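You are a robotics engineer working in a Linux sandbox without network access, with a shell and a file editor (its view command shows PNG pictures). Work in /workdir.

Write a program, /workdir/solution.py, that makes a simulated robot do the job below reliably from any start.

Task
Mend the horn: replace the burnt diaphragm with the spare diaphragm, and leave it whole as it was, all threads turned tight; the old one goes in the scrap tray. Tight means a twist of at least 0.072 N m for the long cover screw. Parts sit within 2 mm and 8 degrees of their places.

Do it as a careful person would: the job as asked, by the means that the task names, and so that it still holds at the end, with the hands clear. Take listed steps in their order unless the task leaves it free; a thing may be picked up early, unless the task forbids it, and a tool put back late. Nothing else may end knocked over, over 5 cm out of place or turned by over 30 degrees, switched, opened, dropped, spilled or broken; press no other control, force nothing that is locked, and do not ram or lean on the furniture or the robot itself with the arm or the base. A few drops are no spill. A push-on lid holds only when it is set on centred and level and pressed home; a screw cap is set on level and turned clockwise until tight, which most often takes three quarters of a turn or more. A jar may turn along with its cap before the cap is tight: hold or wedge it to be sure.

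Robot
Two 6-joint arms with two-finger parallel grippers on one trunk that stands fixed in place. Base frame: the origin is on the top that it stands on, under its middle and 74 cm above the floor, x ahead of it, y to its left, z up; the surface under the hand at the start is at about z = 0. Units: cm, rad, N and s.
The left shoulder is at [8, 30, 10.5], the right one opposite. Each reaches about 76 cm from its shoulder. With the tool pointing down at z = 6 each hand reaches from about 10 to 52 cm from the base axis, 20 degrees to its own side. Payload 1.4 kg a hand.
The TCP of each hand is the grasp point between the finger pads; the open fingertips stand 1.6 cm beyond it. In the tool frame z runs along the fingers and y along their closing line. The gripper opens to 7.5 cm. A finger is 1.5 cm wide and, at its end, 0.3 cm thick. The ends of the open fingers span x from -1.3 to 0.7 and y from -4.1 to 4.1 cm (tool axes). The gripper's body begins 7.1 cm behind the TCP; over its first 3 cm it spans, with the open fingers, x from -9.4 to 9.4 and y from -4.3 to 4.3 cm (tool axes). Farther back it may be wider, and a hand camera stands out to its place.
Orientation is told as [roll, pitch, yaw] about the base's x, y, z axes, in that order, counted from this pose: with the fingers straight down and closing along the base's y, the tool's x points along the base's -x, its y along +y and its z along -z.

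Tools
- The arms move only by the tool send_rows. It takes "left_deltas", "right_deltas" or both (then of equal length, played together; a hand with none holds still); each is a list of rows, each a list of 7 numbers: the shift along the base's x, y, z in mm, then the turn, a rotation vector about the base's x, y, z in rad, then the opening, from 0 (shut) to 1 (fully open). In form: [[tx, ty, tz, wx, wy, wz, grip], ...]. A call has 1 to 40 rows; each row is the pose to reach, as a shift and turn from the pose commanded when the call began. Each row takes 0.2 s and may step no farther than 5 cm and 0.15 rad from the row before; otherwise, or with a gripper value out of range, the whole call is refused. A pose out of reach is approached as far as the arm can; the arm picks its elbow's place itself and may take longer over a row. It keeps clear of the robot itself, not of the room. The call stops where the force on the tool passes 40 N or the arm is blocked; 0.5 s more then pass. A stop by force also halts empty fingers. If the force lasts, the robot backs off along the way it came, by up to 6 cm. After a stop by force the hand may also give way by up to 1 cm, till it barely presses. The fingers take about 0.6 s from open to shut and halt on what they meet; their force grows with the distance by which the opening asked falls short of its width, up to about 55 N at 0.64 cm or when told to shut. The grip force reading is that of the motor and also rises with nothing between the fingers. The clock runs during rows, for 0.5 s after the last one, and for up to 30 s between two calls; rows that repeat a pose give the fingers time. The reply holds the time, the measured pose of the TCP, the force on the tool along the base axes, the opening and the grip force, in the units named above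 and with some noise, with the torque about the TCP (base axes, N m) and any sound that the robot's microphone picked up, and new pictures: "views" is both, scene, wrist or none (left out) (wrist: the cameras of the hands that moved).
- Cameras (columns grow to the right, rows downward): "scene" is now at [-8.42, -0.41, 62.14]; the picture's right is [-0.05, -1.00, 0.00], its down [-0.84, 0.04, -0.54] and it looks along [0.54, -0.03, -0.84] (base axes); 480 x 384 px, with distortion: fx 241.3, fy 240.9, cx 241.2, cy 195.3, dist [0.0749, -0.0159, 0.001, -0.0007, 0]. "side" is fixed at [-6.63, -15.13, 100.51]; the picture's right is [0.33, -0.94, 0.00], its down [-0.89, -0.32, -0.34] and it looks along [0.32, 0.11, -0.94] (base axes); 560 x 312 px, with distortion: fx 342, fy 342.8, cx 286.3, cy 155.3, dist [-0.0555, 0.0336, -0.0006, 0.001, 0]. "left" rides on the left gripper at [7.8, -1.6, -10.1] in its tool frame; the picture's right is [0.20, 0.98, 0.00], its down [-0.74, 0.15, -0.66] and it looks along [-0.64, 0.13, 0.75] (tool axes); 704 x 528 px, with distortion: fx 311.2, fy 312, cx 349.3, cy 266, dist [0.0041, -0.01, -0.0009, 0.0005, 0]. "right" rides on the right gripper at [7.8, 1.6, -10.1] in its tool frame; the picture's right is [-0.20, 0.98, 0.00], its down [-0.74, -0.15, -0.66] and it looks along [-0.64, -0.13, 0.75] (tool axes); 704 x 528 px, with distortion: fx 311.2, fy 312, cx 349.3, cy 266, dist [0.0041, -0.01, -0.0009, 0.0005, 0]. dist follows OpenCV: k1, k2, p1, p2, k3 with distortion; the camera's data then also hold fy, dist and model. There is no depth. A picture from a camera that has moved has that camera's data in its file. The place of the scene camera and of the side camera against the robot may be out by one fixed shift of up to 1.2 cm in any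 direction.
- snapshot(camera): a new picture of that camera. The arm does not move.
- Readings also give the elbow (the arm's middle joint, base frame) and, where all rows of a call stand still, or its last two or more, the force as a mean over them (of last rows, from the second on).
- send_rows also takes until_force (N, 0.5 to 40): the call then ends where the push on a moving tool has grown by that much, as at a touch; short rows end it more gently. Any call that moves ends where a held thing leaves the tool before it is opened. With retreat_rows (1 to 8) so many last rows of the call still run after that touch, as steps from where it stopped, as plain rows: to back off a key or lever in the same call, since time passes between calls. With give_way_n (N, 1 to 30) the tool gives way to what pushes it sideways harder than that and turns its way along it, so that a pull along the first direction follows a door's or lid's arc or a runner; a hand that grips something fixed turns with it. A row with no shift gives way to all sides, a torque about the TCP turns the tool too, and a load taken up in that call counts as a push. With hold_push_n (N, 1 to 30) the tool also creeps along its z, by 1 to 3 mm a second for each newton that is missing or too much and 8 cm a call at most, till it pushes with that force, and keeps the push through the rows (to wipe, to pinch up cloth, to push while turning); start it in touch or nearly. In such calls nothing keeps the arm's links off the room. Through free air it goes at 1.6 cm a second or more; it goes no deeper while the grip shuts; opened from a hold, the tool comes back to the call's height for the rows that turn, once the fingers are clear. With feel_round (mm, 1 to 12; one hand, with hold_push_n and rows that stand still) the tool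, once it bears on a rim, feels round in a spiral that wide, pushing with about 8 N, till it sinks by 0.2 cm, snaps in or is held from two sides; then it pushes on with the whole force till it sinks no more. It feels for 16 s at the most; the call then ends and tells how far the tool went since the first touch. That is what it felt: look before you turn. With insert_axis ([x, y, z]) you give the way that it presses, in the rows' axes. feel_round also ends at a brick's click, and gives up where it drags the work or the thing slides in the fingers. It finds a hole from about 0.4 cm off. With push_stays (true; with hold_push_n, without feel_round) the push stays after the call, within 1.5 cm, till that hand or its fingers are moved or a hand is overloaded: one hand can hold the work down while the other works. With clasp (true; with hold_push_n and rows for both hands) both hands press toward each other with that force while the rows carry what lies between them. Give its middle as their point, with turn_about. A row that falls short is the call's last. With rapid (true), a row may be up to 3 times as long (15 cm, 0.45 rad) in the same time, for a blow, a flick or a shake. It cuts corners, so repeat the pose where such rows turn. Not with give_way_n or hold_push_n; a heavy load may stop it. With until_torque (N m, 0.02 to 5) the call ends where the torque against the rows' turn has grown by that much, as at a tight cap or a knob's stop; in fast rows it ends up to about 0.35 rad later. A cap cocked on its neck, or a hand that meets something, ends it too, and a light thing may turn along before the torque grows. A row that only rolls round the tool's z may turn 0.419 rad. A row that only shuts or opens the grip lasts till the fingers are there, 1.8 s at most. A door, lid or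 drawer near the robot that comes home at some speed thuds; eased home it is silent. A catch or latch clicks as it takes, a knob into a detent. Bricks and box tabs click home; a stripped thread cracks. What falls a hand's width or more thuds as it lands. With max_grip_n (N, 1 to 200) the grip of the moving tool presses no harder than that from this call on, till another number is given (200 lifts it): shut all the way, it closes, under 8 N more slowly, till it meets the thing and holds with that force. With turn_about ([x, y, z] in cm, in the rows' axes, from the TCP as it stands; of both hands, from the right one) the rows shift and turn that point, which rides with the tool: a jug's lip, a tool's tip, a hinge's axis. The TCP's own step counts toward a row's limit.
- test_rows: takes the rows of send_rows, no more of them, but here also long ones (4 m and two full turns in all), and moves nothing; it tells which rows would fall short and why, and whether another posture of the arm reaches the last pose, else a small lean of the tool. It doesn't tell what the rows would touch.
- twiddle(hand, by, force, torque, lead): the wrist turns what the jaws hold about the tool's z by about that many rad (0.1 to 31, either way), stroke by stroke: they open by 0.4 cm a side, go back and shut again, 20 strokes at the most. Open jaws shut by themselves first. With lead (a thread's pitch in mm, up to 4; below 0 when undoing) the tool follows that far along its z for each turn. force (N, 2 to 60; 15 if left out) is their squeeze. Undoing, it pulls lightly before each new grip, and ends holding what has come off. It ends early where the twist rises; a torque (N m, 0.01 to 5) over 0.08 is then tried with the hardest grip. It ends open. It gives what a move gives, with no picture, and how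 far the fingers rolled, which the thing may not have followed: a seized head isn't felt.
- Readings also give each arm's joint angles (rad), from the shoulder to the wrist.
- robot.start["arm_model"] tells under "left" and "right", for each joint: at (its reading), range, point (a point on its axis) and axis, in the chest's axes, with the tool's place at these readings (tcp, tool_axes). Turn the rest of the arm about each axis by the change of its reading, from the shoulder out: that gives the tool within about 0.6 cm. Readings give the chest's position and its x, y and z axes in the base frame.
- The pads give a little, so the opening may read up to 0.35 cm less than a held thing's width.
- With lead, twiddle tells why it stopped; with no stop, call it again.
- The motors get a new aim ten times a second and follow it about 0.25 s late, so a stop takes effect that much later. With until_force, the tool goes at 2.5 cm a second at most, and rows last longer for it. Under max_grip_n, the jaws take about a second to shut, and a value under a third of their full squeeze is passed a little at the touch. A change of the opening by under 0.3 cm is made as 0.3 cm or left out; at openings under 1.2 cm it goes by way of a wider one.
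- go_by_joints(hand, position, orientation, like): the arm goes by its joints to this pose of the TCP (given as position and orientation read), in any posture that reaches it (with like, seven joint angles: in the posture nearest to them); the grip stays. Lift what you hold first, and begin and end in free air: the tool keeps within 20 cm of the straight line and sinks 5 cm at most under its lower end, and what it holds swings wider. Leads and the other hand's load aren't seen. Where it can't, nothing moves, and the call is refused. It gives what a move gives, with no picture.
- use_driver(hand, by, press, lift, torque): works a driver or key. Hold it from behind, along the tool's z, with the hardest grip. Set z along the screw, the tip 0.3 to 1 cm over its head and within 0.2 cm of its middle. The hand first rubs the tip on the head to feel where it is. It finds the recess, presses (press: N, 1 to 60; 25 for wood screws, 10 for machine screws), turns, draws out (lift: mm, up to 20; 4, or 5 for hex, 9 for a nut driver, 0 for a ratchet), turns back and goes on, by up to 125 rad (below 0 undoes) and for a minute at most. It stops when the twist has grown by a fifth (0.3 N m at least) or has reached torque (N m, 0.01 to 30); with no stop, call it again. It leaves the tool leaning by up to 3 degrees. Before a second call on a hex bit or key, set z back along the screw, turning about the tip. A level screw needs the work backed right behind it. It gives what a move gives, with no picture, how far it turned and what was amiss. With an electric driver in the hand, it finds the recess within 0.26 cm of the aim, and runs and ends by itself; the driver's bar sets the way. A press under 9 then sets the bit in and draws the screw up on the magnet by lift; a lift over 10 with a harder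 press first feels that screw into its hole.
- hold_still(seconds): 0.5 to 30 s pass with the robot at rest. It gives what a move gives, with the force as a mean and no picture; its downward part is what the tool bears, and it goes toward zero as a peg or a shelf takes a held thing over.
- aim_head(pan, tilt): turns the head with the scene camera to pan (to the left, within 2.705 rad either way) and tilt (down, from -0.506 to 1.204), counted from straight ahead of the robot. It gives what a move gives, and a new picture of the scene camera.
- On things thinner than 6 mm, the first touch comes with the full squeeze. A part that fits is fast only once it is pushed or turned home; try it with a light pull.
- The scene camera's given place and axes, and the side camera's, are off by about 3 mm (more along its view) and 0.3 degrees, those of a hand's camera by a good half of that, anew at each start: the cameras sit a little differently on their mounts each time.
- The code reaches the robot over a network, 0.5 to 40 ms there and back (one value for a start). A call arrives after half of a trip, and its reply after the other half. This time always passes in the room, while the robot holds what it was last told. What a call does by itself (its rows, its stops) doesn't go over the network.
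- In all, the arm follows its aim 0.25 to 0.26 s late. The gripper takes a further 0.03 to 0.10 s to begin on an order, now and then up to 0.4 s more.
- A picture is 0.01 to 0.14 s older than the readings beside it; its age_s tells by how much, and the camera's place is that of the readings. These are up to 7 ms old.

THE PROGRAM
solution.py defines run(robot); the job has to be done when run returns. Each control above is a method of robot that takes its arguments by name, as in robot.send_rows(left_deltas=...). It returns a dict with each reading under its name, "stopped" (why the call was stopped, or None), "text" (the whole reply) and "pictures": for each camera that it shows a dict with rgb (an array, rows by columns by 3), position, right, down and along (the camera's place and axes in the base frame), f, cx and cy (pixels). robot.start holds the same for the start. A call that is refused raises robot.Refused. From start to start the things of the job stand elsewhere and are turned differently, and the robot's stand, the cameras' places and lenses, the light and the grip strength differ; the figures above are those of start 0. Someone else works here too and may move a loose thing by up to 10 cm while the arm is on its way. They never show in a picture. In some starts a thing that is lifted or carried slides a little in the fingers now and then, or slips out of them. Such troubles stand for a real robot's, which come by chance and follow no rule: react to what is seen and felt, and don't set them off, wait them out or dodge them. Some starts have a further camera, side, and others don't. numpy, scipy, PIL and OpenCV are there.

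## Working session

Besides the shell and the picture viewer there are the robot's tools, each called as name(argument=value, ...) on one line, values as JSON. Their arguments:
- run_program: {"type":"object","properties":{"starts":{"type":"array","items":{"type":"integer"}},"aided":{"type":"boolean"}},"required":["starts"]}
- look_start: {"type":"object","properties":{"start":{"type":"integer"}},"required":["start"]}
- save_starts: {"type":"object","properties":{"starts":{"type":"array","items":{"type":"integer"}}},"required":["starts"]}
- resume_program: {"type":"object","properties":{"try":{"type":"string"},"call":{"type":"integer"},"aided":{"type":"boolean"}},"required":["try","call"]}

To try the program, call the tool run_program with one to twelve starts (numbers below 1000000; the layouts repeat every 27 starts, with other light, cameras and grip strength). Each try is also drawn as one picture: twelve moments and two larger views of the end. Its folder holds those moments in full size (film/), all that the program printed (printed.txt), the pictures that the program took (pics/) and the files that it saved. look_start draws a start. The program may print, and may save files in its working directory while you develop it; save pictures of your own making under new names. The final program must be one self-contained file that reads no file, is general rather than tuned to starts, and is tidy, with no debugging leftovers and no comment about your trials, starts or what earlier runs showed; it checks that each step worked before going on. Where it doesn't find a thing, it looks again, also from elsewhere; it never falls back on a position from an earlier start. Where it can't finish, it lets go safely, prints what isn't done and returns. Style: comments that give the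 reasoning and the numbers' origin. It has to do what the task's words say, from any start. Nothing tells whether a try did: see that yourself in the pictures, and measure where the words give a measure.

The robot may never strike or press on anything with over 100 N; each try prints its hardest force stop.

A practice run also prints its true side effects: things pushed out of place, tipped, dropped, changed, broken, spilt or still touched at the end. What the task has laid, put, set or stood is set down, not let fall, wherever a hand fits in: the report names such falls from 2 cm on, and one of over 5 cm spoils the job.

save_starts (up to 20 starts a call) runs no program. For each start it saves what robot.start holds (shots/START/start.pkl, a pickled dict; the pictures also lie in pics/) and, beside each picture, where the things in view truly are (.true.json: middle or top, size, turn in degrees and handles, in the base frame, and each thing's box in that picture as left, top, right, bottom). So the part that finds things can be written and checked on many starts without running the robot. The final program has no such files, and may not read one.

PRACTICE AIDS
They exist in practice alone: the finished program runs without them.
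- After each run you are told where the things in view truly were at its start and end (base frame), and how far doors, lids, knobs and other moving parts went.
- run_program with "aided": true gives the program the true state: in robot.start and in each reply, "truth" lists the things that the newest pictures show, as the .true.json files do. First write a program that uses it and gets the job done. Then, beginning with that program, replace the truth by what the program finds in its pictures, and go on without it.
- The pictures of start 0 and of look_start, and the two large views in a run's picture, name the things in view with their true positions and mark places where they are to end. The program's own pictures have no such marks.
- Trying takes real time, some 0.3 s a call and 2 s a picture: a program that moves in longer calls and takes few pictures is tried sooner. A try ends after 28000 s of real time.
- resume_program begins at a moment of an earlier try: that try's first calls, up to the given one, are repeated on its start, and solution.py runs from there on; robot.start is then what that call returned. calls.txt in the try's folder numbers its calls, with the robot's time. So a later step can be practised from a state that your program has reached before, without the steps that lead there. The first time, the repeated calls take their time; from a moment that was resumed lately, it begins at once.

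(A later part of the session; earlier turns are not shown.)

```bash
cd /workdir && cat src/g_job.py
```

```text
# ---------------------------------------------------------------- the driver and the job

# The hand holds the driver upright by its body, leaning by 55 degrees so as to reach high enough.
HOLD = hand_pose([.5, 0, 15.8], 0, np.radians(55))
WEIGHT = 3.1                # of the driver, from the wrist's force reading
TIGHT, LOOSE = 10.7, 11.1   # the height of a screw's head in either state
RECESS = .3                 # how far the tip sinks into a head
PUSH = 21                   # N; a quarter more than the table's friction needs to hold the horn against the clutch


class Job(Fitter):
    """The steps of the repair. The right hand works the driver while the left hand's camera watches."""

    def __init__(self, robot):
        super().__init__(robot)
        self.stood = None       # the driver's pose in the block before it was taken
        self.mouth = None       # the right arm's readings, the hold and the block's pose as the tip left the hole
        self.anchor = None      # the right arm's readings as the tip came to rest in a screw
        self.swung = np.eye(4)  # how far the driver has moved the horn

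    def upright_at(self, tip, yaw):
        """The right hand's pose that has the driver upright with its tip there."""
        return upright(tip, yaw) @ inv(self.driver.local)

    def holster_yaw(self, height):
        """The driver's turn with its tip at that height in the block: up high the hand can't turn far."""
        bearing = self.right.bearing(self.hole())
        swing = wrap(yaw_of(self.block.pose @ self.stood) - bearing)
        return bearing + np.interp(height, (1.4, 7), (swing, np.clip(swing, -.35, .35)))

    def hole(self):
        return apply(self.block.pose, STAND)

    def before_driver(self, back):
        """The hand drawn back that far from its hold, and raised to keep its camera off the arm's shoulder.

        The driver spins freely in its hole, so where the hand can't face it squarely the fingers will turn it.
        """
        for turn in sorted(np.linspace(-.6, .6, 13), key=abs):
            far, near = (self.driver.pose @ turned(turn) @ shift(x=-way, z=.55 * way) @ HOLD for way in (7, back))
            if self.right.reach(far) is not None:
                return near
        raise GiveUp('the driver is out of reach')

    def take_driver(self):
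        arm, driver = self.right, self.driver
        for _ in range(3):
            self.inspect(self.block, arm)
            self.travel(arm, self.before_driver(7))
            self.see(arm, self.block)
            self.see_turn(arm, driver, (0, 0), 90)
            self.travel(arm, self.before_driver(7))
            for back in (3.5, 0, None):
                if driver not in self.see(arm, self.block, driver):
                    break
                if back is not None:
                    arm.go(self.before_driver(back))
            else:
                arm.settle(self.before_driver(0), (.15, .15, .15), .02)
                arm.grip(0, max_grip_n=200)
                if abs(arm.width - 4.16) < .3:
                    break
                arm.grip(7.5)
            arm.go(self.before_driver(7))
        else:
            raise GiveUp('the driver could not be gripped')
        self.stood = driver.local = driver.local @ turned(heading_of(arm.pose) - yaw_of(driver.pose))
        self.take(arm, driver)
        self.see(arm, driver, self.block)
        place = driver.pose[:2, 3]
        arm.forces['weight'] = (apply(driver.local, 15.5 * UP), WEIGHT * UP)
        for height in (2, 4, 6.3, 9.5):
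            arm.go(self.upright_at([*place, height], self.holster_yaw(height)), pace=1)
            if height == 6.3:
                self.mouth = arm.q, driver.local, self.block.pose
        self.see(arm, driver)

    def check_driver(self):
        """Look how the driver sits in the fingers now. Its flat sides only let it slide and swing between them."""
        self.driver.loosen([.1, .02, .1, .003, .015, .003], in_fingers=True)
        self.see(self.right, self.driver)

    def over_screw(self, k, height, offset=(0, 0)):
        tip = apply(self.horn.pose, [*BOLTS[k] + offset, height])
        return self.upright_at(tip, self.right.bearing(tip))

    def tip_from(self, k):
        """Where the driver's tip is: sideways from screw k, and over the table."""
        return apply(inv(self.horn.pose), self.driver.pose[:3, 3]) - [*BOLTS[k], 0]

    def watchpoints(self, k):
        """Two readings of the left arm, the nearer first, that show screw k from well apart."""
        middle, points = apply(self.horn.pose, [*BOLTS[k] / 2, 0]), []
        for swings in ((.35, .2, 0), (-.7, -.55, -.4)):
            for back, swing in itertools.product((14, 17), swings):
                facing = upright(middle, self.left.bearing(middle) + swing)
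                q = self.left.reach(facing @ hand_pose([-back, 0, 17], 0, np.pi / 4))
                if q is not None and self.room(self.left, [q])[0] > 3:
                    points.append(q)
                    break
        if not points:
            raise GiveUp('the left hand has no room to watch the driver')
        return sorted(points, key=lambda q: abs(q - self.left.q).max())

    def watch(self):
        """Refine the horn's and the driver's poses by the left hand's camera; False if either is missed."""
        view = self.picture(self.left)
        return self.fit(view, self.left, self.horn) and self.fit(view, self.left, self.driver)

    def press(self, *forces):
        """Bear down with each force in turn, by aims that lead the anchor by the joints' give."""
        arm, aims = self.right, []
        for force in forces:
            arm.forces['press'] = (self.driver.local[:3, 3], -force * UP)
            aims.append(self.anchor + arm.trim + arm.strain(self.anchor))
        arm.send(aims)
        # The friction takes a varying part of the force, and so the give varies.
        arm.loosen(.0015)

    def aim_driver(self, k, height, offset):
        """Bring the tip to that height over screw k; False if the horn or the driver isn't seen."""
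        arm = self.right
        self.travel(arm, self.over_screw(k, 12.8))
        self.check_driver()
        for number, q in enumerate(self.watchpoints(k)):
            self.travel(self.left, q)
            if not self.watch():
                return False
            if number == 0:
                arm.go(self.over_screw(k, height + .2, offset), pace=.8)
        for _ in range(3):
            arm.settle(self.over_screw(k, height, offset), (.05, .05, .25), .025, self.driver.local[:3, 3])
            if not self.watch():
                return False
            if np.linalg.norm(self.tip_from(k)[:2] - offset) < .08:
                break
        return True

    def on_screw(self, k, within, low, high):
        """Whether the tip is seen within that distance of screw k, in a head that stands between those heights."""
        seen, tip = self.watch(), self.tip_from(k)
        return seen and np.linalg.norm(tip[:2]) < within and low < tip[2] + RECESS < high

    def run_motor(self, forces):
        """Bear down till the clutch clicks; True if it did, None if the tip slipped off."""
        start = self.driver.pose[:3, 3]
        for force in forces:
            self.press(force, force)
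            if 'click' in self.right.reply['text']:
                return True
            # The arm's give alone shifts the reckoned tip by up to 1.3 cm; off the head it runs on past 2.
            if np.linalg.norm((self.driver.pose[:3, 3] - start) * [1, 1, .5]) > 1.8:
                return None
        return False

    def sink_tip(self, k):
        """Lower the tip into screw k and lean on it lightly."""
        self.right.dip(TIGHT - RECESS - .05 - self.tip_from(k)[2], self.driver.local[:3, 3])
        self.anchor = self.right.q
        self.press(2, 4, 4)

    def run_driver(self, k, tighten):
        """Run the motor with the tip in screw k; True if the screw is then tight, or loose."""
        # The motor starts at about 8 N and needs some 4 s for the screw's 4 mm of thread. Going in,
        # the screw draws away from the tip, and the harder push also keeps the horn from turning along.
        clicked = self.run_motor((7, 10, 13, *([17] + [PUSH] * 11 if tighten else [15] * 5)))
        if clicked:
            # The clutch lets go at about 0.6 N m. Some of that twist stays in the wrist and would jam the tip.
            self.anchor = self.anchor + 1.6 * (self.right.q - self.anchor) * [0, 0, 0, 0, 1, 1]
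        self.press(*[17] * tighten, 13, 10, 7, 5, 5)
        # The push shifts the screw and the cover by their play, about a millimetre each.
        if not tighten:
            return clicked is False and self.on_screw(k, .45, LOOSE - .2, LOOSE + .2)
        # The clutch only clicks on a screw that holds, and that one is tight unless its head still stands high.
        clicked = clicked or 'click' in self.right.reply['text']
        return not self.on_screw(k, .45, TIGHT + .2, LOOSE + .4) and clicked

    def draw_tip(self, k):
        """Ease off and lift the tip out of screw k, with a light tug if it sticks."""
        self.press(3, 0, 0)
        for _ in range(3):
            if self.right.dip(12.3 - self.tip_from(k)[2], self.driver.local[:3, 3]) < .7:
                break
            self.anchor = self.right.q
            self.press(-1, -2, 0, 0)

    def drive(self, k, tighten):
        """Run screw k in till it is tight, or out till it is free."""
        low = high = LOOSE if tighten else TIGHT
        offset = np.zeros(2)
        for _ in range(9):
            if not self.aim_driver(k, LOOSE + .35, offset):
                self.park_driver()
                self.inspect(self.horn, self.left)
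                continue
            before = self.horn.pose
            self.sink_tip(k)
            # Till the bit has turned into the cross, it may stand nearly as high as the head.
            landed = self.on_screw(k, .25, low - .25, high + RECESS - .05)
            # The tip strays much the same way each time it comes down, so the next aim allows for that.
            offset = np.clip(.6 * (offset - self.tip_from(k)[:2]), -.2, .2)
            done = landed and self.run_driver(k, tighten)
            self.draw_tip(k)
            # Any knock on the tip starts the motor for a moment. With a tight screw, that swings the horn round.
            self.see_turn(self.left, self.horn, BOLTS[k], 180)
            self.swung = self.swung @ inv(before) @ self.horn.pose
            if done:
                return
            low, high = TIGHT if landed else low, LOOSE
        raise GiveUp(f'screw {k + 1} is missing or could not be turned')

    def drive_all(self, tighten):
        self.inspect(self.horn, self.left)
        self.travel(self.left, self.watchpoints(0)[0])
        for k in (2, 0, 1):
            self.drive(k, tighten)
        self.park_driver()

    def park_driver(self):
        self.travel(self.right, self.upright_at([25, -33, 14], -.15))

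    def drives_in(self):
        """Whether the way bar's green end is pushed in, which leaves the red end standing out."""
        view = self.picture(self.right)
        label, shares = labels(view), []
        for colour, side in (('green', 1), ('red', -1)):
            end = [[-.4, side * y, BAR + z] for y in (2.35, 2.55, 2.75) for z in (-.25, 0, .25)]
            u, v = view.pixel(apply(inv(view.pose) @ self.driver.pose, end)).round().astype(int).T
            shares.append(np.mean(label[v.clip(0, len(label) - 1), u] == list(MATERIALS).index(colour)))
        return shares[1] > shares[0]

    def reverse_driver(self):
        """Push the way bar's green end in with the shut fingers of the left hand."""
        left, driver = self.left, self.driver

        def poke(y):
            return driver.pose @ hand_pose([0, y, BAR - .1], -np.pi / 2, 1.3) @ shift(z=-1.9)

        # Here, above everything on the table, the bar points at the left arm and both arms have room.
        self.stand_back(left)
        self.travel(self.right, self.upright_at([26, -14, 15], .45))
        for _ in range(4):
            self.check_driver()
            if self.drives_in():
                break
            self.travel(left, poke(12))
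            left.grip(7.5)
            self.see(left, driver)
            left.grip(0, max_grip_n=20)
            left.go(poke(5))
            self.see(left, driver)
            left.settle(poke(4), (.15, .15, .15), .04, 1.9 * UP)
            # The soft arms give by about 2 cm before the bar snaps over.
            away = poke(12)
            for pose in [poke(y) for y in np.arange(3.2, -.5, -.6)]:
                left.go(pose, pace=.5)
                if 'click' in left.reply['text']:
                    break
            left.go(away)
            left.trim[:] = 0
        else:
            raise GiveUp('the driver could not be set to drive in')
        left.grip(7.5)
        self.park_driver()

    def return_driver(self):
        """Stand the driver in its hole again, feeling for the hole with the tip."""
        arm, driver = self.right, self.driver
        self.inspect(self.block, arm)
        self.check_driver()
        # Going back to the readings at which the tip left the hole cancels the arm's errors.
        q, local, block = self.mouth
        moved = np.linalg.norm(self.hole() - apply(block, STAND)) > 1
        place = (self.hole() if moved else apply(arm.truly(q)[0], local[:3, 3]))[:2]
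        self.travel(arm, self.upright_at([*place, 9.5], self.holster_yaw(9.5)))
        self.check_driver()
        # The hole takes a tip that is 3 mm off, so tries 4 mm apart leave no gaps.
        tip = driver.local[:3, 3]
        for offset in [(0, 0), *circle(.4, 6), *circle(.8, 12)]:
            entry = self.upright_at([*place + offset, 6.8], self.holster_yaw(7))
            arm.settle(arm.above(entry, .9, tip), (.1, .1, .25), .025, tip)
            arm.dip(5.6 - driver.pose[2, 3], tip)
            if driver.pose[2, 3] < 6.2:
                break
            arm.dip(7.8 - driver.pose[2, 3], tip)
        else:
            raise GiveUp('the hole in the tool block was not found')
        place = driver.pose[:2, 3]
        for height in (4, 2.5, 1.4):
            arm.go(self.upright_at([*place, height], self.holster_yaw(height)), pace=.8)
        # A push on the tip starts the motor, so it is let go just short of the hole's bottom.
        arm.dip(STAND[2] + .2 - driver.pose[2, 3], tip)
        if driver.pose[2, 3] > 2:
            raise GiveUp('the driver does not go down into its hole')
        away = self.before_driver(7)
        driver.hand_to(self.block)
        arm.let_go(7.5)
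        arm.go(away)

    def handle(self, part, attempt):
        """Persist at a part; if the left hand alone can't get at it, the right one parts with the driver to help."""
        try:
            self.persist(part, attempt)
        except GiveUp:
            if part.holder is not None:
                raise
            self.return_driver()
            self.persist(part, attempt)
            self.take_driver()
            self.park_driver()

    def open_horn(self):
        for part in (self.ring, self.burnt):
            part.put(shift(z=PARTS[part.name].seat), [.1, .1, .02, .003, .003, .03], self.horn)
        for _ in range(2):
            with contextlib.suppress(HeldDown):
                return self.handle(self.cover, self.park_part)
            self.drive_all(False)
        self.handle(self.cover, self.park_part)

    def close_horn(self):
        # Only in its place do the screws drop into their threads, so a cover that they hold needs no second try.
        with contextlib.suppress(HeldDown):
            self.handle(self.cover, self.install)

    def straighten_horn(self):
        """If the driver has swung the horn by over 15 degrees or 2.5 cm, slide it back by its cover."""
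        arm, horn, cover = self.left, self.horn, self.cover
        home = horn.pose @ inv(self.swung)
        for _ in range(7):
            miss = gap(horn.pose, home)
            if abs(miss[5]) < .26 and np.linalg.norm(miss[:2]) < 2.5:
                return
            # The hand turns by 0.9 rad at most, as far to one side of its arm as to the other.
            goal = blend(horn.pose, home, .9 / max(abs(miss[5]), .9))
            heading = arm.bearing(horn.pose[:3, 3]) - yaw_of(blend(horn.pose, goal, .5))
            options = [(arm, heading + swing, tilt) for swing in (0, -.3, .3) for tilt in (.6, .75)]
            grips = [grip for grip in self.grips(cover, options, cover.pose)
                     if arm.reach(shift(z=4) @ goal @ cover.local @ grip.pose) is not None]
            if grips and self.approach(cover, grips[0]):
                arm.grip(0, max_grip_n=40)
                arm.held, arm.held_width = horn, arm.width
                horn.hand_to(arm)
                with contextlib.suppress(Dropped):
                    for share in (1 / 3, 1 / 2, 1):
                        arm.go(blend(horn.pose, goal, share) @ inv(horn.local), pace=1)
                horn.put(upright([*horn.pose[:2, 3], 0], yaw_of(horn.pose)), FLAT + NUDGE)
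                arm.let_go(7.5)
            arm.dip(3)
            self.inspect(horn, arm)
        raise GiveUp('the horn could not be slid back')

    def put_down(self, arm):
        """Lay what a hand holds on a free spot of the table; the driver is laid on its side."""
        thing = arm.held
        rest = frame(rot([0, 1.5, 0]), 2.5 * UP) @ shift(z=-16) if thing is self.driver else np.eye(4)
        for spot, turn in itertools.product(self.spots(self.ring), (0, .8, -.8, 1.5, -1.5)):
            place = upright(spot, arm.bearing(spot) - heading_of(inv(thing.local)) + turn) @ rest
            q = arm.reach(shift(z=3) @ place @ inv(thing.local))
            if q is not None and self.room(arm, [q])[0] > 2:
                self.travel(arm, q)
                arm.dip(-3.3)
                break
        thing.hand_to(None)
        arm.let_go(7.5)
        arm.dip(5)

    def free_hand(self, arm):
        if arm.held is self.driver:
            with contextlib.suppress(GiveUp):
                self.return_driver()
        if arm.held:
            self.put_down(arm)

    def clear_hands(self):
        for arm in self.arms:
            self.travel(arm, arm.folded(0))

    def steps(self):
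        return [
            ('find the things', self.survey),
            ('lay the spare diaphragm ready', lambda: self.persist(self.spare, self.make_ready)),
            ('take the driver', self.take_driver),
            ('undo the cover screws', lambda: self.drive_all(False)),
            ('take off the cover', self.open_horn),
            ('take out the ring', lambda: self.handle(self.ring, self.park_part)),
            ('lay the burnt diaphragm in the scrap tray', lambda: self.handle(self.burnt, self.scrap)),
            ('put in the spare diaphragm', lambda: self.handle(self.spare, self.install)),
            ('put in the ring', lambda: self.handle(self.ring, self.install)),
            ('put on the cover', self.close_horn),
            ('set the driver to drive in', self.reverse_driver),
            ('tighten the cover screws', lambda: self.drive_all(True)),
            ('put the driver back', self.return_driver),
            ('set the horn straight', self.straighten_horn),
            ('take the hands away', self.clear_hands)]
```

```bash
cd /workdir && cat src/a_head.py src/d_models.py src/e_bench.py src/h_run.py
```

```text
import collections
import contextlib
import itertools

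import cv2
import numpy as np
from scipy.spatial.distance import cdist


# ---------------------------------------------------------------- geometry
# Poses are 4 x 4 matrices; lengths are in cm and angles in rad throughout.

UP = np.array([0., 0., 1.])


def rot(w):
    return cv2.Rodrigues(np.array(w, float))[0]


def rotvec(R):
    sine = np.array([R[2, 1] - R[1, 2], R[0, 2] - R[2, 0], R[1, 0] - R[0, 1]]) / 2
    size = np.linalg.norm(sine)
    angle = np.arctan2(size, (np.trace(R) - 1) / 2)
    return sine * angle / max(size, 1e-12) if angle < 3 else cv2.Rodrigues(np.array(R))[0].ravel()


def frame(R=np.eye(3), p=(0, 0, 0)):
    T = np.eye(4)
    T[:3, :3], T[:3, 3] = R, p
    return T


def shift(x=0., y=0., z=0.):
    return frame(p=(x, y, z))


def upright(p, yaw=0.):
    return frame(rot(yaw * UP), p)


def turned(yaw):
    return upright(0 * UP, yaw)


def inv(T):
    return frame(T[:3, :3].T, -T[:3, :3].T @ T[:3, 3])


def apply(T, points):
    return np.asarray(points, float) @ T[:3, :3].T + T[:3, 3]


def nudge(T, d):
    """T shifted by d[:3] and turned by d[3:], both in its own axes."""
    return T @ frame(rot(d[3:]), d[:3])


def gap(A, B):
    """The nudge that takes A to B."""
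    D = inv(A) @ B
    return np.r_[D[:3, 3], rotvec(D[:3, :3])]


def blend(A, B, share):
    return nudge(A, share * gap(A, B))


def yaw_of(T):
    return np.arctan2(T[1, 0], T[0, 0])


def heading_of(hand):
    return np.arctan2(-hand[0, 1], hand[1, 1])


def wrap(angle):
    return (angle + np.pi) % (2 * np.pi) - np.pi


def circle(radius, count):
    """That many points (x, y) spread evenly round a circle, the first on the x axis."""
    angles = np.linspace(0, 2 * np.pi, count, endpoint=False)
    return radius * np.c_[np.cos(angles), np.sin(angles)]


def hand_pose(p, heading, tilt):
    """TCP at p, closing line level, fingers leaning by tilt from straight down toward heading."""
    return frame(rot(heading * UP) @ rot([0, -tilt, 0]) @ np.diag([-1., 1., -1.]), p)


# ---------------------------------------------------------------- models
# Sizes were measured from pictures taken all round each thing.

# The horn: origin on the table under its axis, x toward the far screw, red dot toward -y.
PLATE = 7.8
BOLTS = [4.1 * np.array([np.cos(a), np.sin(a)]) for a in np.radians([0, 120, -120])]
HORN = [Box('black', 6, 8, (0, .4), trim=1, step=.5),
        Drum('black', 4.8, (0, 1.6), edges=''), Drum('black', 3., (0, 4.8), edges=''),
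        Drum('steel', 5., (4.8, 5.4)), Drum('black', 5.2, (5.4, 7)), Drum('steel', 5., (7, PLATE)),
        Drum('steel', 3.45, (PLATE, PLATE + .35), bore=2.94, edges=''),
        Drum('red', .36, (PLATE, PLATE + .01), (0, -4.46), edges='t', step=.15),
        Drum('black', 1.76, (PLATE, PLATE + .01), edges='t'),
        *[Drum('black', .23, (PLATE, PLATE + .01), at, edges='t') for at in BOLTS]]

# The horn's parts, each with its origin in the middle of its underside.
COVER = [Drum('blue', 3.955, (0, 2.41)), Drum('blue', 1.945, (2.2, 3.75), edges='s'),
         Drum('blue', 1.795, (3, 4), edges='t'), *[Drum('blue', .725, (0, 2.49), at) for at in BOLTS],
         *[Drum('chrome', .45, (2.5, 3.3), at, edges='') for at in BOLTS]]
RING = [Drum('bright', 2.8, (-.03, .87), bore=2.08, edges='tbsij', step=.2)]
FRAME = [Drum('black', 2.8, (.03, 1.17), bore=1.83, step=.2), Drum('black', 2., (1, 1.33), bore=1.83, edges='i'),
         Box('red', .43, (-3.5, -2.6), (.03, .84), step=.12), Box('bright', .43, (2.6, 3.5), (.03, .84), step=.12)]
SPARE = [*FRAME, Drum('gold', 1.63, (0, 1.04), edges='')]
BURNT = [*FRAME, Drum('black', 1.83, (0, 1.04), edges='')]

# The driver: origin at its tip, z up the shaft, the way bar's green end toward +y.
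BAR = 10.25
DRIVER = [Box('green', 2.09, 2.09, (11.22, 22), fillet=.6), Box('black', 2.11, 1.3, (12.66, 19.09), step=.2),
          Drum('black', 1.43, (9.6, 11.22), edges='s', step=.15), Drum('black', 1., (8.6, 9.6), edges=''),
          Box('green', .4, (0, 3), (BAR - .5, BAR + .5), step=0), Box('red', .4, (-3, 0), (BAR - .5, BAR + .5), step=0),
          Rod(.3, (2.3, 8.6)), Rod(.27, (.5, 2.3))]

# The other things, each with its origin on the table under its middle. The tool block lies along x
# and has the plain screwdriver in its far hole; STAND is the place of the driver's tip in it.
STAND = np.array([-4.15, 0, .6])
BLOCK = [Box('wood', 9.5, 3.5, (0, 7), step=.5), Drum('chrome', .3, (7, 10), (4.15, 0), edges=''),
         Drum('yellow', 1.5, (10, 19.6), (4.15, 0), edges='')]
TRAY = [Box('red', 6.2, 6.2, (0, .4), step=0),
        *[Box('red', x, y, (0, 3), trim=.5, step=.5) for wall in ((-6.5, -6.2), (6.2, 6.5))
          for x, y in ((wall, 6.5), (6.5, wall))]]
SCREW_BLOCK = [Box('wood', 2, 4.8, (0, 2.6))]
PAD = [Box('pink', 4, 4, (0, .8))]
BOTTLE = [Drum('bright', 1.7, (0, 6), edges='s'), Drum('blue', .95, (6.4, 8.2))]

MODELS = {'horn': HORN, 'cover': COVER, 'ring': RING, 'burnt diaphragm': BURNT, 'spare diaphragm': SPARE,
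          'driver': DRIVER, 'tool block': BLOCK, 'scrap tray': TRAY, 'pad': PAD,
          'screw block': SCREW_BLOCK, 'bottle': BOTTLE}

# How a thing is picked out where its place isn't known: the colour of a patch on it, the patch's
# middle in the thing's axes, its area in cm2, and the turns in degrees from which a fit is tried.
SIGNS = {
    'horn': ('blue', (0, 0, 10), (20, 110), (-30, 0, 30)),
    'tool block': ('wood', (0, 0, 5), (50, 400), (-60, -40, -20, 0, 20, 40, 60)),
    'scrap tray': ('red', (0, 0, 1.5), (50, 260), (-30, 0, 30)),
    'screw block': ('wood', (0, 0, 1.5), (20, 80), (-60, -30, 0, 30, 60, 90)),
    'pad': ('pink', (0, 0, .6), (20, 90), (-30, 0, 30)),
    'bottle': ('blue', (0, 0, 7.5), (1.5, 9), (0,)),
    'cover': ('blue', (0, 0, 2), (20, 110), (-40, 0, 40))}

# The robot's own fixed parts: the post of the head with its flange, and the foot of each arm with
# the space over its mounting plate that the robot keeps the hands out of (mapped with test_rows).
FIXTURES = [Drum('black', 3.5, (0, 70)), Drum('black', 6, (0, 2)),
            *[Drum('black', 5.5, (0, 15), (6, y)) for y in (30, -30)],
            *[Box('black', (1, 9.5), (y - 9.7, y + 9.7), (0, 4.8)) for y in (30, -30)]]


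# ---------------------------------------------------------------- finding things and moving among them

FLAT = np.array([0, 0, .02, .003, .003, 0])     # how well a thing on the table keeps to its plane
ASLANT = np.array([0, 0, .5, .12, .12, 0])      # the same for a part that may lie on something or lean on it
NUDGE = np.array([.8, .8, 0, 0, 0, .1])         # how far a touch may push a thing along the table
SLIP = np.repeat([.4, .1], 3)                   # how far a thing may shift on what it stands on
SLIDE = np.array([.12, .02, .12, .01, .03, .01])    # the same in the fingers, where it mostly swings about the pinch
LEAFLET_FACE = np.array([-.85, 0, .53])         # the leaflet leans back by a little over 30 degrees
WALL = 4.5                                      # from the table's left end to the wall beside it


class Bench:
    """The arms and the things on the table."""

    def __init__(self, robot):
        self.robot, self.belief = robot, Belief()
        self.arms = self.left, self.right = [Arm(robot, self.belief, side) for side in ('left', 'right')]
        self.left.other, self.right.other = self.right, self.left
        self.things = {name: Thing(self.belief, name, solids) for name, solids in MODELS.items()}
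        self.horn, self.cover, self.ring, self.burnt, self.spare, self.driver, self.block, self.tray, self.pad = \
            list(self.things.values())[:9]
        self.diaphragms = self.burnt, self.spare
        self.false_leads, self.left_end = [], np.inf

    @property
    def back(self):
        """How far ahead the table is free: the leaflet stands behind the horn and its parts, a finger's breadth off."""
        return max((thing.pose[0, 3] + (11 if thing is self.horn else 5.5) for thing in self.known()
                    if thing is self.horn or thing.name in PARTS), default=70)

    def known(self, *but):
        return [thing for thing in self.things.values() if thing.found and thing not in but]

    def making_way(self, arm):
        """The other arm, unless it holds something: plans need not mind where it is now."""
        return [] if arm.other.held else [arm.other]

    def picture(self, arm):
        view, other = arm.view(), arm.other
        hide_spheres(view, other.spheres(other.q, other.hand(load=False), True))
        return view

    def overview(self):
        """The head camera's picture of the whole table, with the arms swung out of its way."""
        for arm in self.arms:
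            self.travel(arm, arm.folded(-.8 * arm.mirror))
        view = View(self.robot.aim_head(pan=-.15, tilt=.95)['pictures']['scene'])
        for arm in self.arms:
            hide_spheres(view, arm.spheres(arm.q, arm.hand(load=False), True))
        return view

    def fit(self, view, arm, thing, again=False):
        """Refine a thing's pose by a picture from that hand; False if it isn't seen."""
        camera = inv(arm.pose @ arm.mount)
        guess, others = camera @ thing.pose, [(t.solids, camera @ t.pose) for t in self.known(thing)]
        G = thing.slopes() - carried(arm.pose, thing.pose) @ arm.slopes()
        # The models and the camera's mount are good to about 0.2 mm and 0.1 degree.
        doubt = G @ self.belief.cov @ G.T + np.diag(np.repeat([.02, .002], 3) ** 2)
        fit, upset = Fit(view, thing.solids, guess, doubt, others), (0, np.zeros(6))
        keyed = thing in (self.cover, *self.diaphragms)
        turn = tab_turn(view, thing.solids, fit.pose, others) if keyed and not again else 0
        if turn:
            thing.local = thing.local @ turned(turn + gap(guess, fit.pose)[5])
            thing.loosen([0, 0, 0, 0, 0, .04])
            return self.fit(view, arm, thing, again=True)
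        # Where that fits poorly, a joint may have jumped across its backlash, as it does when its load
        # changes sides; or the thing may have been nudged or have slid in the fingers.
        unsure = [a for a in self.arms if a not in view.gauged and abs(G[:, a.place]).max() > 1e-6]
        joints = np.hstack([np.zeros((6, 0)), *(G[:, a.place][:, :6] for a in unsure)])
        jump = 2 * Arm.BACKLASH
        doubt = doubt + jump ** 2 * joints @ joints.T
        held = thing.holder in self.arms
        for move in [np.zeros(6)] * bool(unsure) + [4 * SLIDE if held else SLIP if thing.holder else NUDGE]:
            if fit.share < .85:
                wider = Fit(view, thing.solids, guess, doubt + thing.scatter(move, held), others)
                if wider.sound() and wider.count > 1.2 * fit.count + 3:
                    fit, upset = wider, (jump, move)
        if not fit.sound():
            return False
        view.gauged += unsure
        for jumper in unsure:
            jumper.loosen(upset[0])
        thing.loosen(upset[1], held)
        self.belief.update(G, fit.prior, gap(guess, fit.pose), fit.doubt)
        thing.last_seen = thing.pose
        return True

    def see(self, arm, *things):
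        """Take a picture with that hand and refine these things by it; gives those that were seen."""
        view = self.picture(arm)
        return [thing for thing in things if self.fit(view, arm, thing)]

    def see_turn(self, arm, thing, pivot, limit):
        """Look for a thing that may have turned, by up to limit degrees, about an upright through its point pivot."""
        view = self.picture(arm)
        camera, doubt = inv(view.pose), thing.scatter([.4, .4, .2, .01, .01, .06])
        riders = [t for t in self.known() if t.holder is thing]
        others = [(t.solids, camera @ t.pose) for t in self.known(thing, *riders)]

        def tried(move):
            T = camera @ thing.pose @ move
            return Fit(view, thing.solids, T, doubt, others + [(t.solids, T @ t.local) for t in riders])

        still = tried(np.eye(4))
        if still.share < .85:
            fits = [tried(shift(*pivot) @ turned(turn) @ inv(shift(*pivot)))
                    for turn in np.radians(range(-limit, limit, 10))]
            best = max(fits, key=lambda fit: fit.share * fit.sound())
            if best.share > max(still.share, .7):
                thing.correct(gap(camera @ thing.pose, best.pose) * [1, 1, 0, 0, 0, 1])
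                thing.loosen([.3, .3, 0, 0, 0, .03])
        return self.fit(view, arm, thing)

    def leads(self, view, label, thing):
        """The poses from which a fit of a thing is worth trying."""
        if thing in self.diaphragms:
            leads = [lead @ turned(turn) for lead in dark_rings(view, [2.3], thing is self.spare)[:5]
                     for turn in (0, -.3, .3)]
        elif thing is self.ring:
            # It mirrors the table, but the shadow along it makes a dark ring.
            leads = [upright(lead[:3, 3], yaw_of(thing.last_seen)) for lead in dark_rings(view, [1.9, 2.4, 2.9])
                     if np.linalg.norm((lead - thing.last_seen)[:2, 3]) < 18]
        elif thing is self.horn and self.cover.holder is not thing:
            # With no colour to go by, the 10 cm round its last place are combed.
            leads = [upright([*thing.last_seen[:2, 3] + step, 0], yaw_of(thing.last_seen))
                     for step in itertools.product((0, -4, 4, -8, 8, -12, 12), repeat=2)]
        else:
            colour, spot, areas, turns = SIGNS[thing.name]
            yaw = yaw_of(thing.pose) if thing is self.cover else 0
            leads = [upright(place, yaw + np.radians(turn)) @ shift(*-np.array(spot))
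                     for place in patches(view, label, colour, spot[2], areas) for turn in turns]
        return [lead for lead in leads if self.may_stand(thing, lead)]

    def may_stand(self, thing, pose):
        """Whether a place is in reach, not taken by something else and not yet looked at in vain."""
        place = pose[:3, 3]
        return (min(arm.range_of(pose) for arm in self.arms) < 56
                and all(solid.distance(place[None])[0] > 1 for solid in FIXTURES)
                and all(np.linalg.norm(place - lead) > 3 for t, lead in self.false_leads if t is thing)
                and all(solid.distance(apply(inv(t.pose), [place + .6 * UP]))[0] > .3
                        for t in self.known(thing, self.pad, self.tray) if t.holder is None for solid in t.solids))

    def search(self, view, thing):
        """Look all over a picture for a thing that stands on the table; False if it isn't there."""
        label, camera = labels(view), inv(view.pose)
        riders = [t for t in self.things.values() if t.holder is thing]
        others = [(t.solids, camera @ t.pose) for t in self.known(thing, *riders)]
        small = thing in (self.ring, *self.diaphragms)
        rest = ASLANT if small or thing is self.cover else FLAT
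        doubt = np.diag(np.array([1.5, 1.5, .6, .03, .03, .3]) ** 2 + rest ** 2)
        best, pose = .35, None
        for lead in self.leads(view, label, thing):
            T = camera @ lead
            if small and T[2, 3] > 50:
                # From this far its edges blur together, so the lead is taken on trust if it is in sight.
                if pose is None and cast(others, apply(T, [UP]))[0][0] > 1:
                    pose = lead
                continue
            fit = Fit(view, thing.solids, T, doubt, others + [(t.solids, T @ t.local) for t in riders])
            if fit.share > best and fit.count > 15:
                scene = [(thing.solids, fit.pose), *((t.solids, fit.pose @ t.local) for t in riders)]
                rating = fit.share * agreement(view, label, scene)
                if rating > best:
                    best, pose = rating, view.pose @ fit.pose
        if pose is not None:
            # The head camera's place may be out by 1.2 cm, and a hand's as much before its first look.
            thing.put(upright([*pose[:2, 3], 0], yaw_of(pose)), rest + [1.2, 1.2, 0, 0, 0, .1])
        return pose is not None

    def hunt(self, thing):
        """Find a thing with the head camera or else with the hands', which also see behind the horn."""
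        if self.search(self.overview(), thing):
            return
        for swing, arm in itertools.product((1., .4, -.3), self.arms):
            if not arm.held:
                self.travel(arm, arm.folded(swing * arm.mirror) + [0, .14, .05, 0, 0, 0])
                view = self.picture(arm)
                if thing is not self.horn and self.horn.found:
                    self.fit(view, arm, self.horn)
                    view.pose = arm.pose @ arm.mount
                if self.search(view, thing):
                    return
        raise GiveUp(f'the {thing.name} is nowhere to be seen')

    def viewpoints(self, arm, thing):
        """Readings from which that hand's camera has a clear sight of a thing, the nearest first."""
        middle = apply(thing.pose, (thing.corners.min(0) + thing.corners.max(0)) / 2)
        others = [(t.solids, t.pose) for t in self.known(thing, arm.held) if t.holder is not thing]
        others.append(([Drum('black', 8, (0, 17), arm.points[0, :2])], np.eye(4)))     # the arm's own shoulder
        # A load hides the middle of the picture, so a hand that holds something looks past it.
        aside = 8 if arm.held else 0
        stances = (.3, 2, 11), (.3, 4, 16), (.6, 9, 16), (.6, 13, 22), (.6, 14, 26), (.1, -1, 9)
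        for (tilt, back, height), swing in itertools.product(stances, (0, .6, -.6, 1.2, -1.2)):
            pose = upright([*middle[:2], 0], arm.bearing(middle) + swing) @ hand_pose([-back, aside, height], 0, tilt)
            q, eye = arm.reach(pose), (pose @ arm.mount)[:3, 3]
            if q is not None and self.room(arm, [q], ignore=self.making_way(arm))[0] > 3:
                rays = middle + [[2, 0, 0], [-2, 0, 0], [0, 2, 0], [0, -2, 0]] - eye
                if cast([(solids, shift(*-eye) @ T) for solids, T in others], rays)[0].min() > .95:
                    yield q

    def inspect(self, thing, *arms):
        """Look at a standing thing with the first of arms that can, and find it again if it isn't there."""
        self.false_leads = []
        for _ in range(4):
            for arm, q in itertools.islice(((arm, q) for arm in arms for q in self.viewpoints(arm, thing)), 2):
                self.stand_back(arm.other)
                self.travel(arm, q)
                view, before = self.picture(arm), thing.pose
                # A diaphragm's round outline fits at any turn, so its turn is always sought anew.
                if thing not in self.diaphragms and self.fit(view, arm, thing):
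                    return
                if self.search(view, thing) and self.fit(view, arm, thing):
                    if np.linalg.norm(gap(before, thing.pose)[:2]) < 4:
                        return
                    break
            else:
                self.false_leads.append((thing, thing.pose[:3, 3]))
                self.hunt(thing)
        raise GiveUp(f'the {thing.name} can not be seen well')

    def room(self, arm, readings, hand=None, ignore=()):
        """At each of these readings, the least distance from the arm and its load to anything else."""
        hand, other = arm.hand() if hand is None else hand, arm.other
        spheres = np.array([arm.spheres(q, hand) for q in readings])
        points = spheres[..., :3].reshape(-1, 3)
        gaps = [points[:, 2], self.left_end + WALL - points[:, 1], (points - [self.back, 0, 0]) @ LEAFLET_FACE]
        gaps += [solid.distance(points) for solid in FIXTURES]
        if other not in ignore:
            # The robot itself keeps its arms about 2 cm farther apart than they need.
            far = other.spheres(other.q, other.hand(), True)
            gaps.append((cdist(points, far[:, :3]) - far[:, 3]).min(1) - 2)
        for thing in self.known(arm.held, other.held, *ignore):
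            local = apply(inv(thing.pose), points)
            gaps += [solid.distance(local) for solid in thing.solids]
        return (np.min(gaps, 0).reshape(len(readings), -1) - spheres[..., 3]).min(1)

    def way(self, arm, stop):
        """A short way to the readings stop that keeps 2 cm from everything, or less only near its ends."""
        ends = arm.q, stop
        rooms = self.room(arm, ends)

        def free(a, b):
            readings = np.linspace(a, b, int(abs(b - a).max() / .05) + 2)
            near = np.min([room + 8 * abs(readings - end).max(1) for room, end in zip(rooms, ends)], 0)
            return (self.room(arm, readings) > np.minimum(near, 2.2) - .2).all()

        def turnings(q, draws):
            lifted = [q - SHOULDER * lift for lift in (0, .12, .25, .4)]
            drawn_in = [q + share * (arm.folded(q[0] * arm.mirror) - q) for share in (.5, 1)]
            drawn = lifted[2] + np.random.default_rng(0).normal(0, [.2, .2, .2, .3, .2, .7], (draws, 6))
            options = np.clip([*lifted, *drawn_in, *drawn], arm.limits[:, 0] + .04, arm.limits[:, 1] - .04)
            return [q, *(option for option in options[1:] if free(q, option))]

        def length(way):
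            return np.linalg.norm(np.diff(way, axis=0) * [1, 1, 1, .5, .5, .3], axis=1).sum()

        if free(*ends):
            return [stop]
        for draws in (0, 40):
            ways = [np.array([arm.q, a, b, stop]) for a, b in itertools.product(*(turnings(q, draws) for q in ends))]
            for way in sorted(ways, key=length):
                if free(way[1], way[2]):
                    return [b for a, b in zip(way, way[1:]) if (a != b).any()]
        raise GiveUp(f'there is no free way for the {arm.side} arm')

    def travel(self, arm, goal):
        """Move to a pose or to joint readings, round whatever is in the way."""
        stop = goal if goal.shape == (6,) else arm.reach(goal)
        if stop is None:
            raise GiveUp(f'the {arm.side} hand can not reach {goal[:3, 3].round(1)}')
        for _ in range(3):
            if abs(stop - arm.q).max() < .025:
                return
            if arm.glide(self.way(arm, stop)):
                # In free air no joint trails by twice its play, unless the robot's aim has shifted.
                arm.trim += arm.lead() - np.clip(arm.lead(), -2 * arm.PLAY, 2 * arm.PLAY)
                return
            if not arm.reply['stopped']:
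                # The robot's guard against meeting itself cut the move short: up and outward leads away from that.
                with contextlib.suppress(GiveUp):
                    arm.go(shift(*rot(arm.bearing(arm.pose[:3, 3]) * UP) @ [2, 0, 2]) @ arm.pose)
        raise GiveUp(f'the {arm.side} arm is held up on its way')

    def stand_back(self, arm):
        """Take an empty hand out of the other's way."""
        if not arm.held:
            self.travel(arm, arm.folded(-.3 * arm.mirror))

    def survey(self):
        """Fold the arms away and find what is on the table."""
        for arm in self.arms:
            # Nothing is known yet, so each arm rises in its own plane with its fingers drawn in.
            arm.grip(1.5)
            arm.glide([arm.q - .45 * SHOULDER, arm.folded(0)])
            arm.grip(7.5)
        self.cover.put(shift(z=PLATE), [.04, .04, .02, .003, .003, .01], self.horn)
        self.driver.put(shift(*STAND), [.15, .15, .03, .02, .02, .1], self.block)
        view = self.overview()
        self.left_end = table_end(view)
        for name in ('horn', 'tool block', 'scrap tray', 'screw block', 'pad', 'bottle', 'spare diaphragm'):
            self.search(view, self.things[name])
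        for thing in (self.horn, self.block, self.tray, self.spare):
            if not thing.found:
                self.hunt(thing)
        # The horn is large and plain to see, so it is the best thing to gauge each arm's errors by.
        for arm in self.arms:
            self.inspect(self.horn, arm)


def run(robot):
    job = Job(robot)
    steps = job.steps()
    for number, (_, step) in enumerate(steps):
        try:
            step()
        except (GiveUp, robot.Refused, np.linalg.LinAlgError) as trouble:
            print(f'Stopped: {trouble}. Not done:', '; '.join(name for name, _ in steps[number:]))
            break
    else:
        return
    for arm in job.arms:
        with contextlib.suppress(GiveUp, robot.Refused):
            job.free_hand(arm)
            job.travel(arm, arm.folded(0))
```

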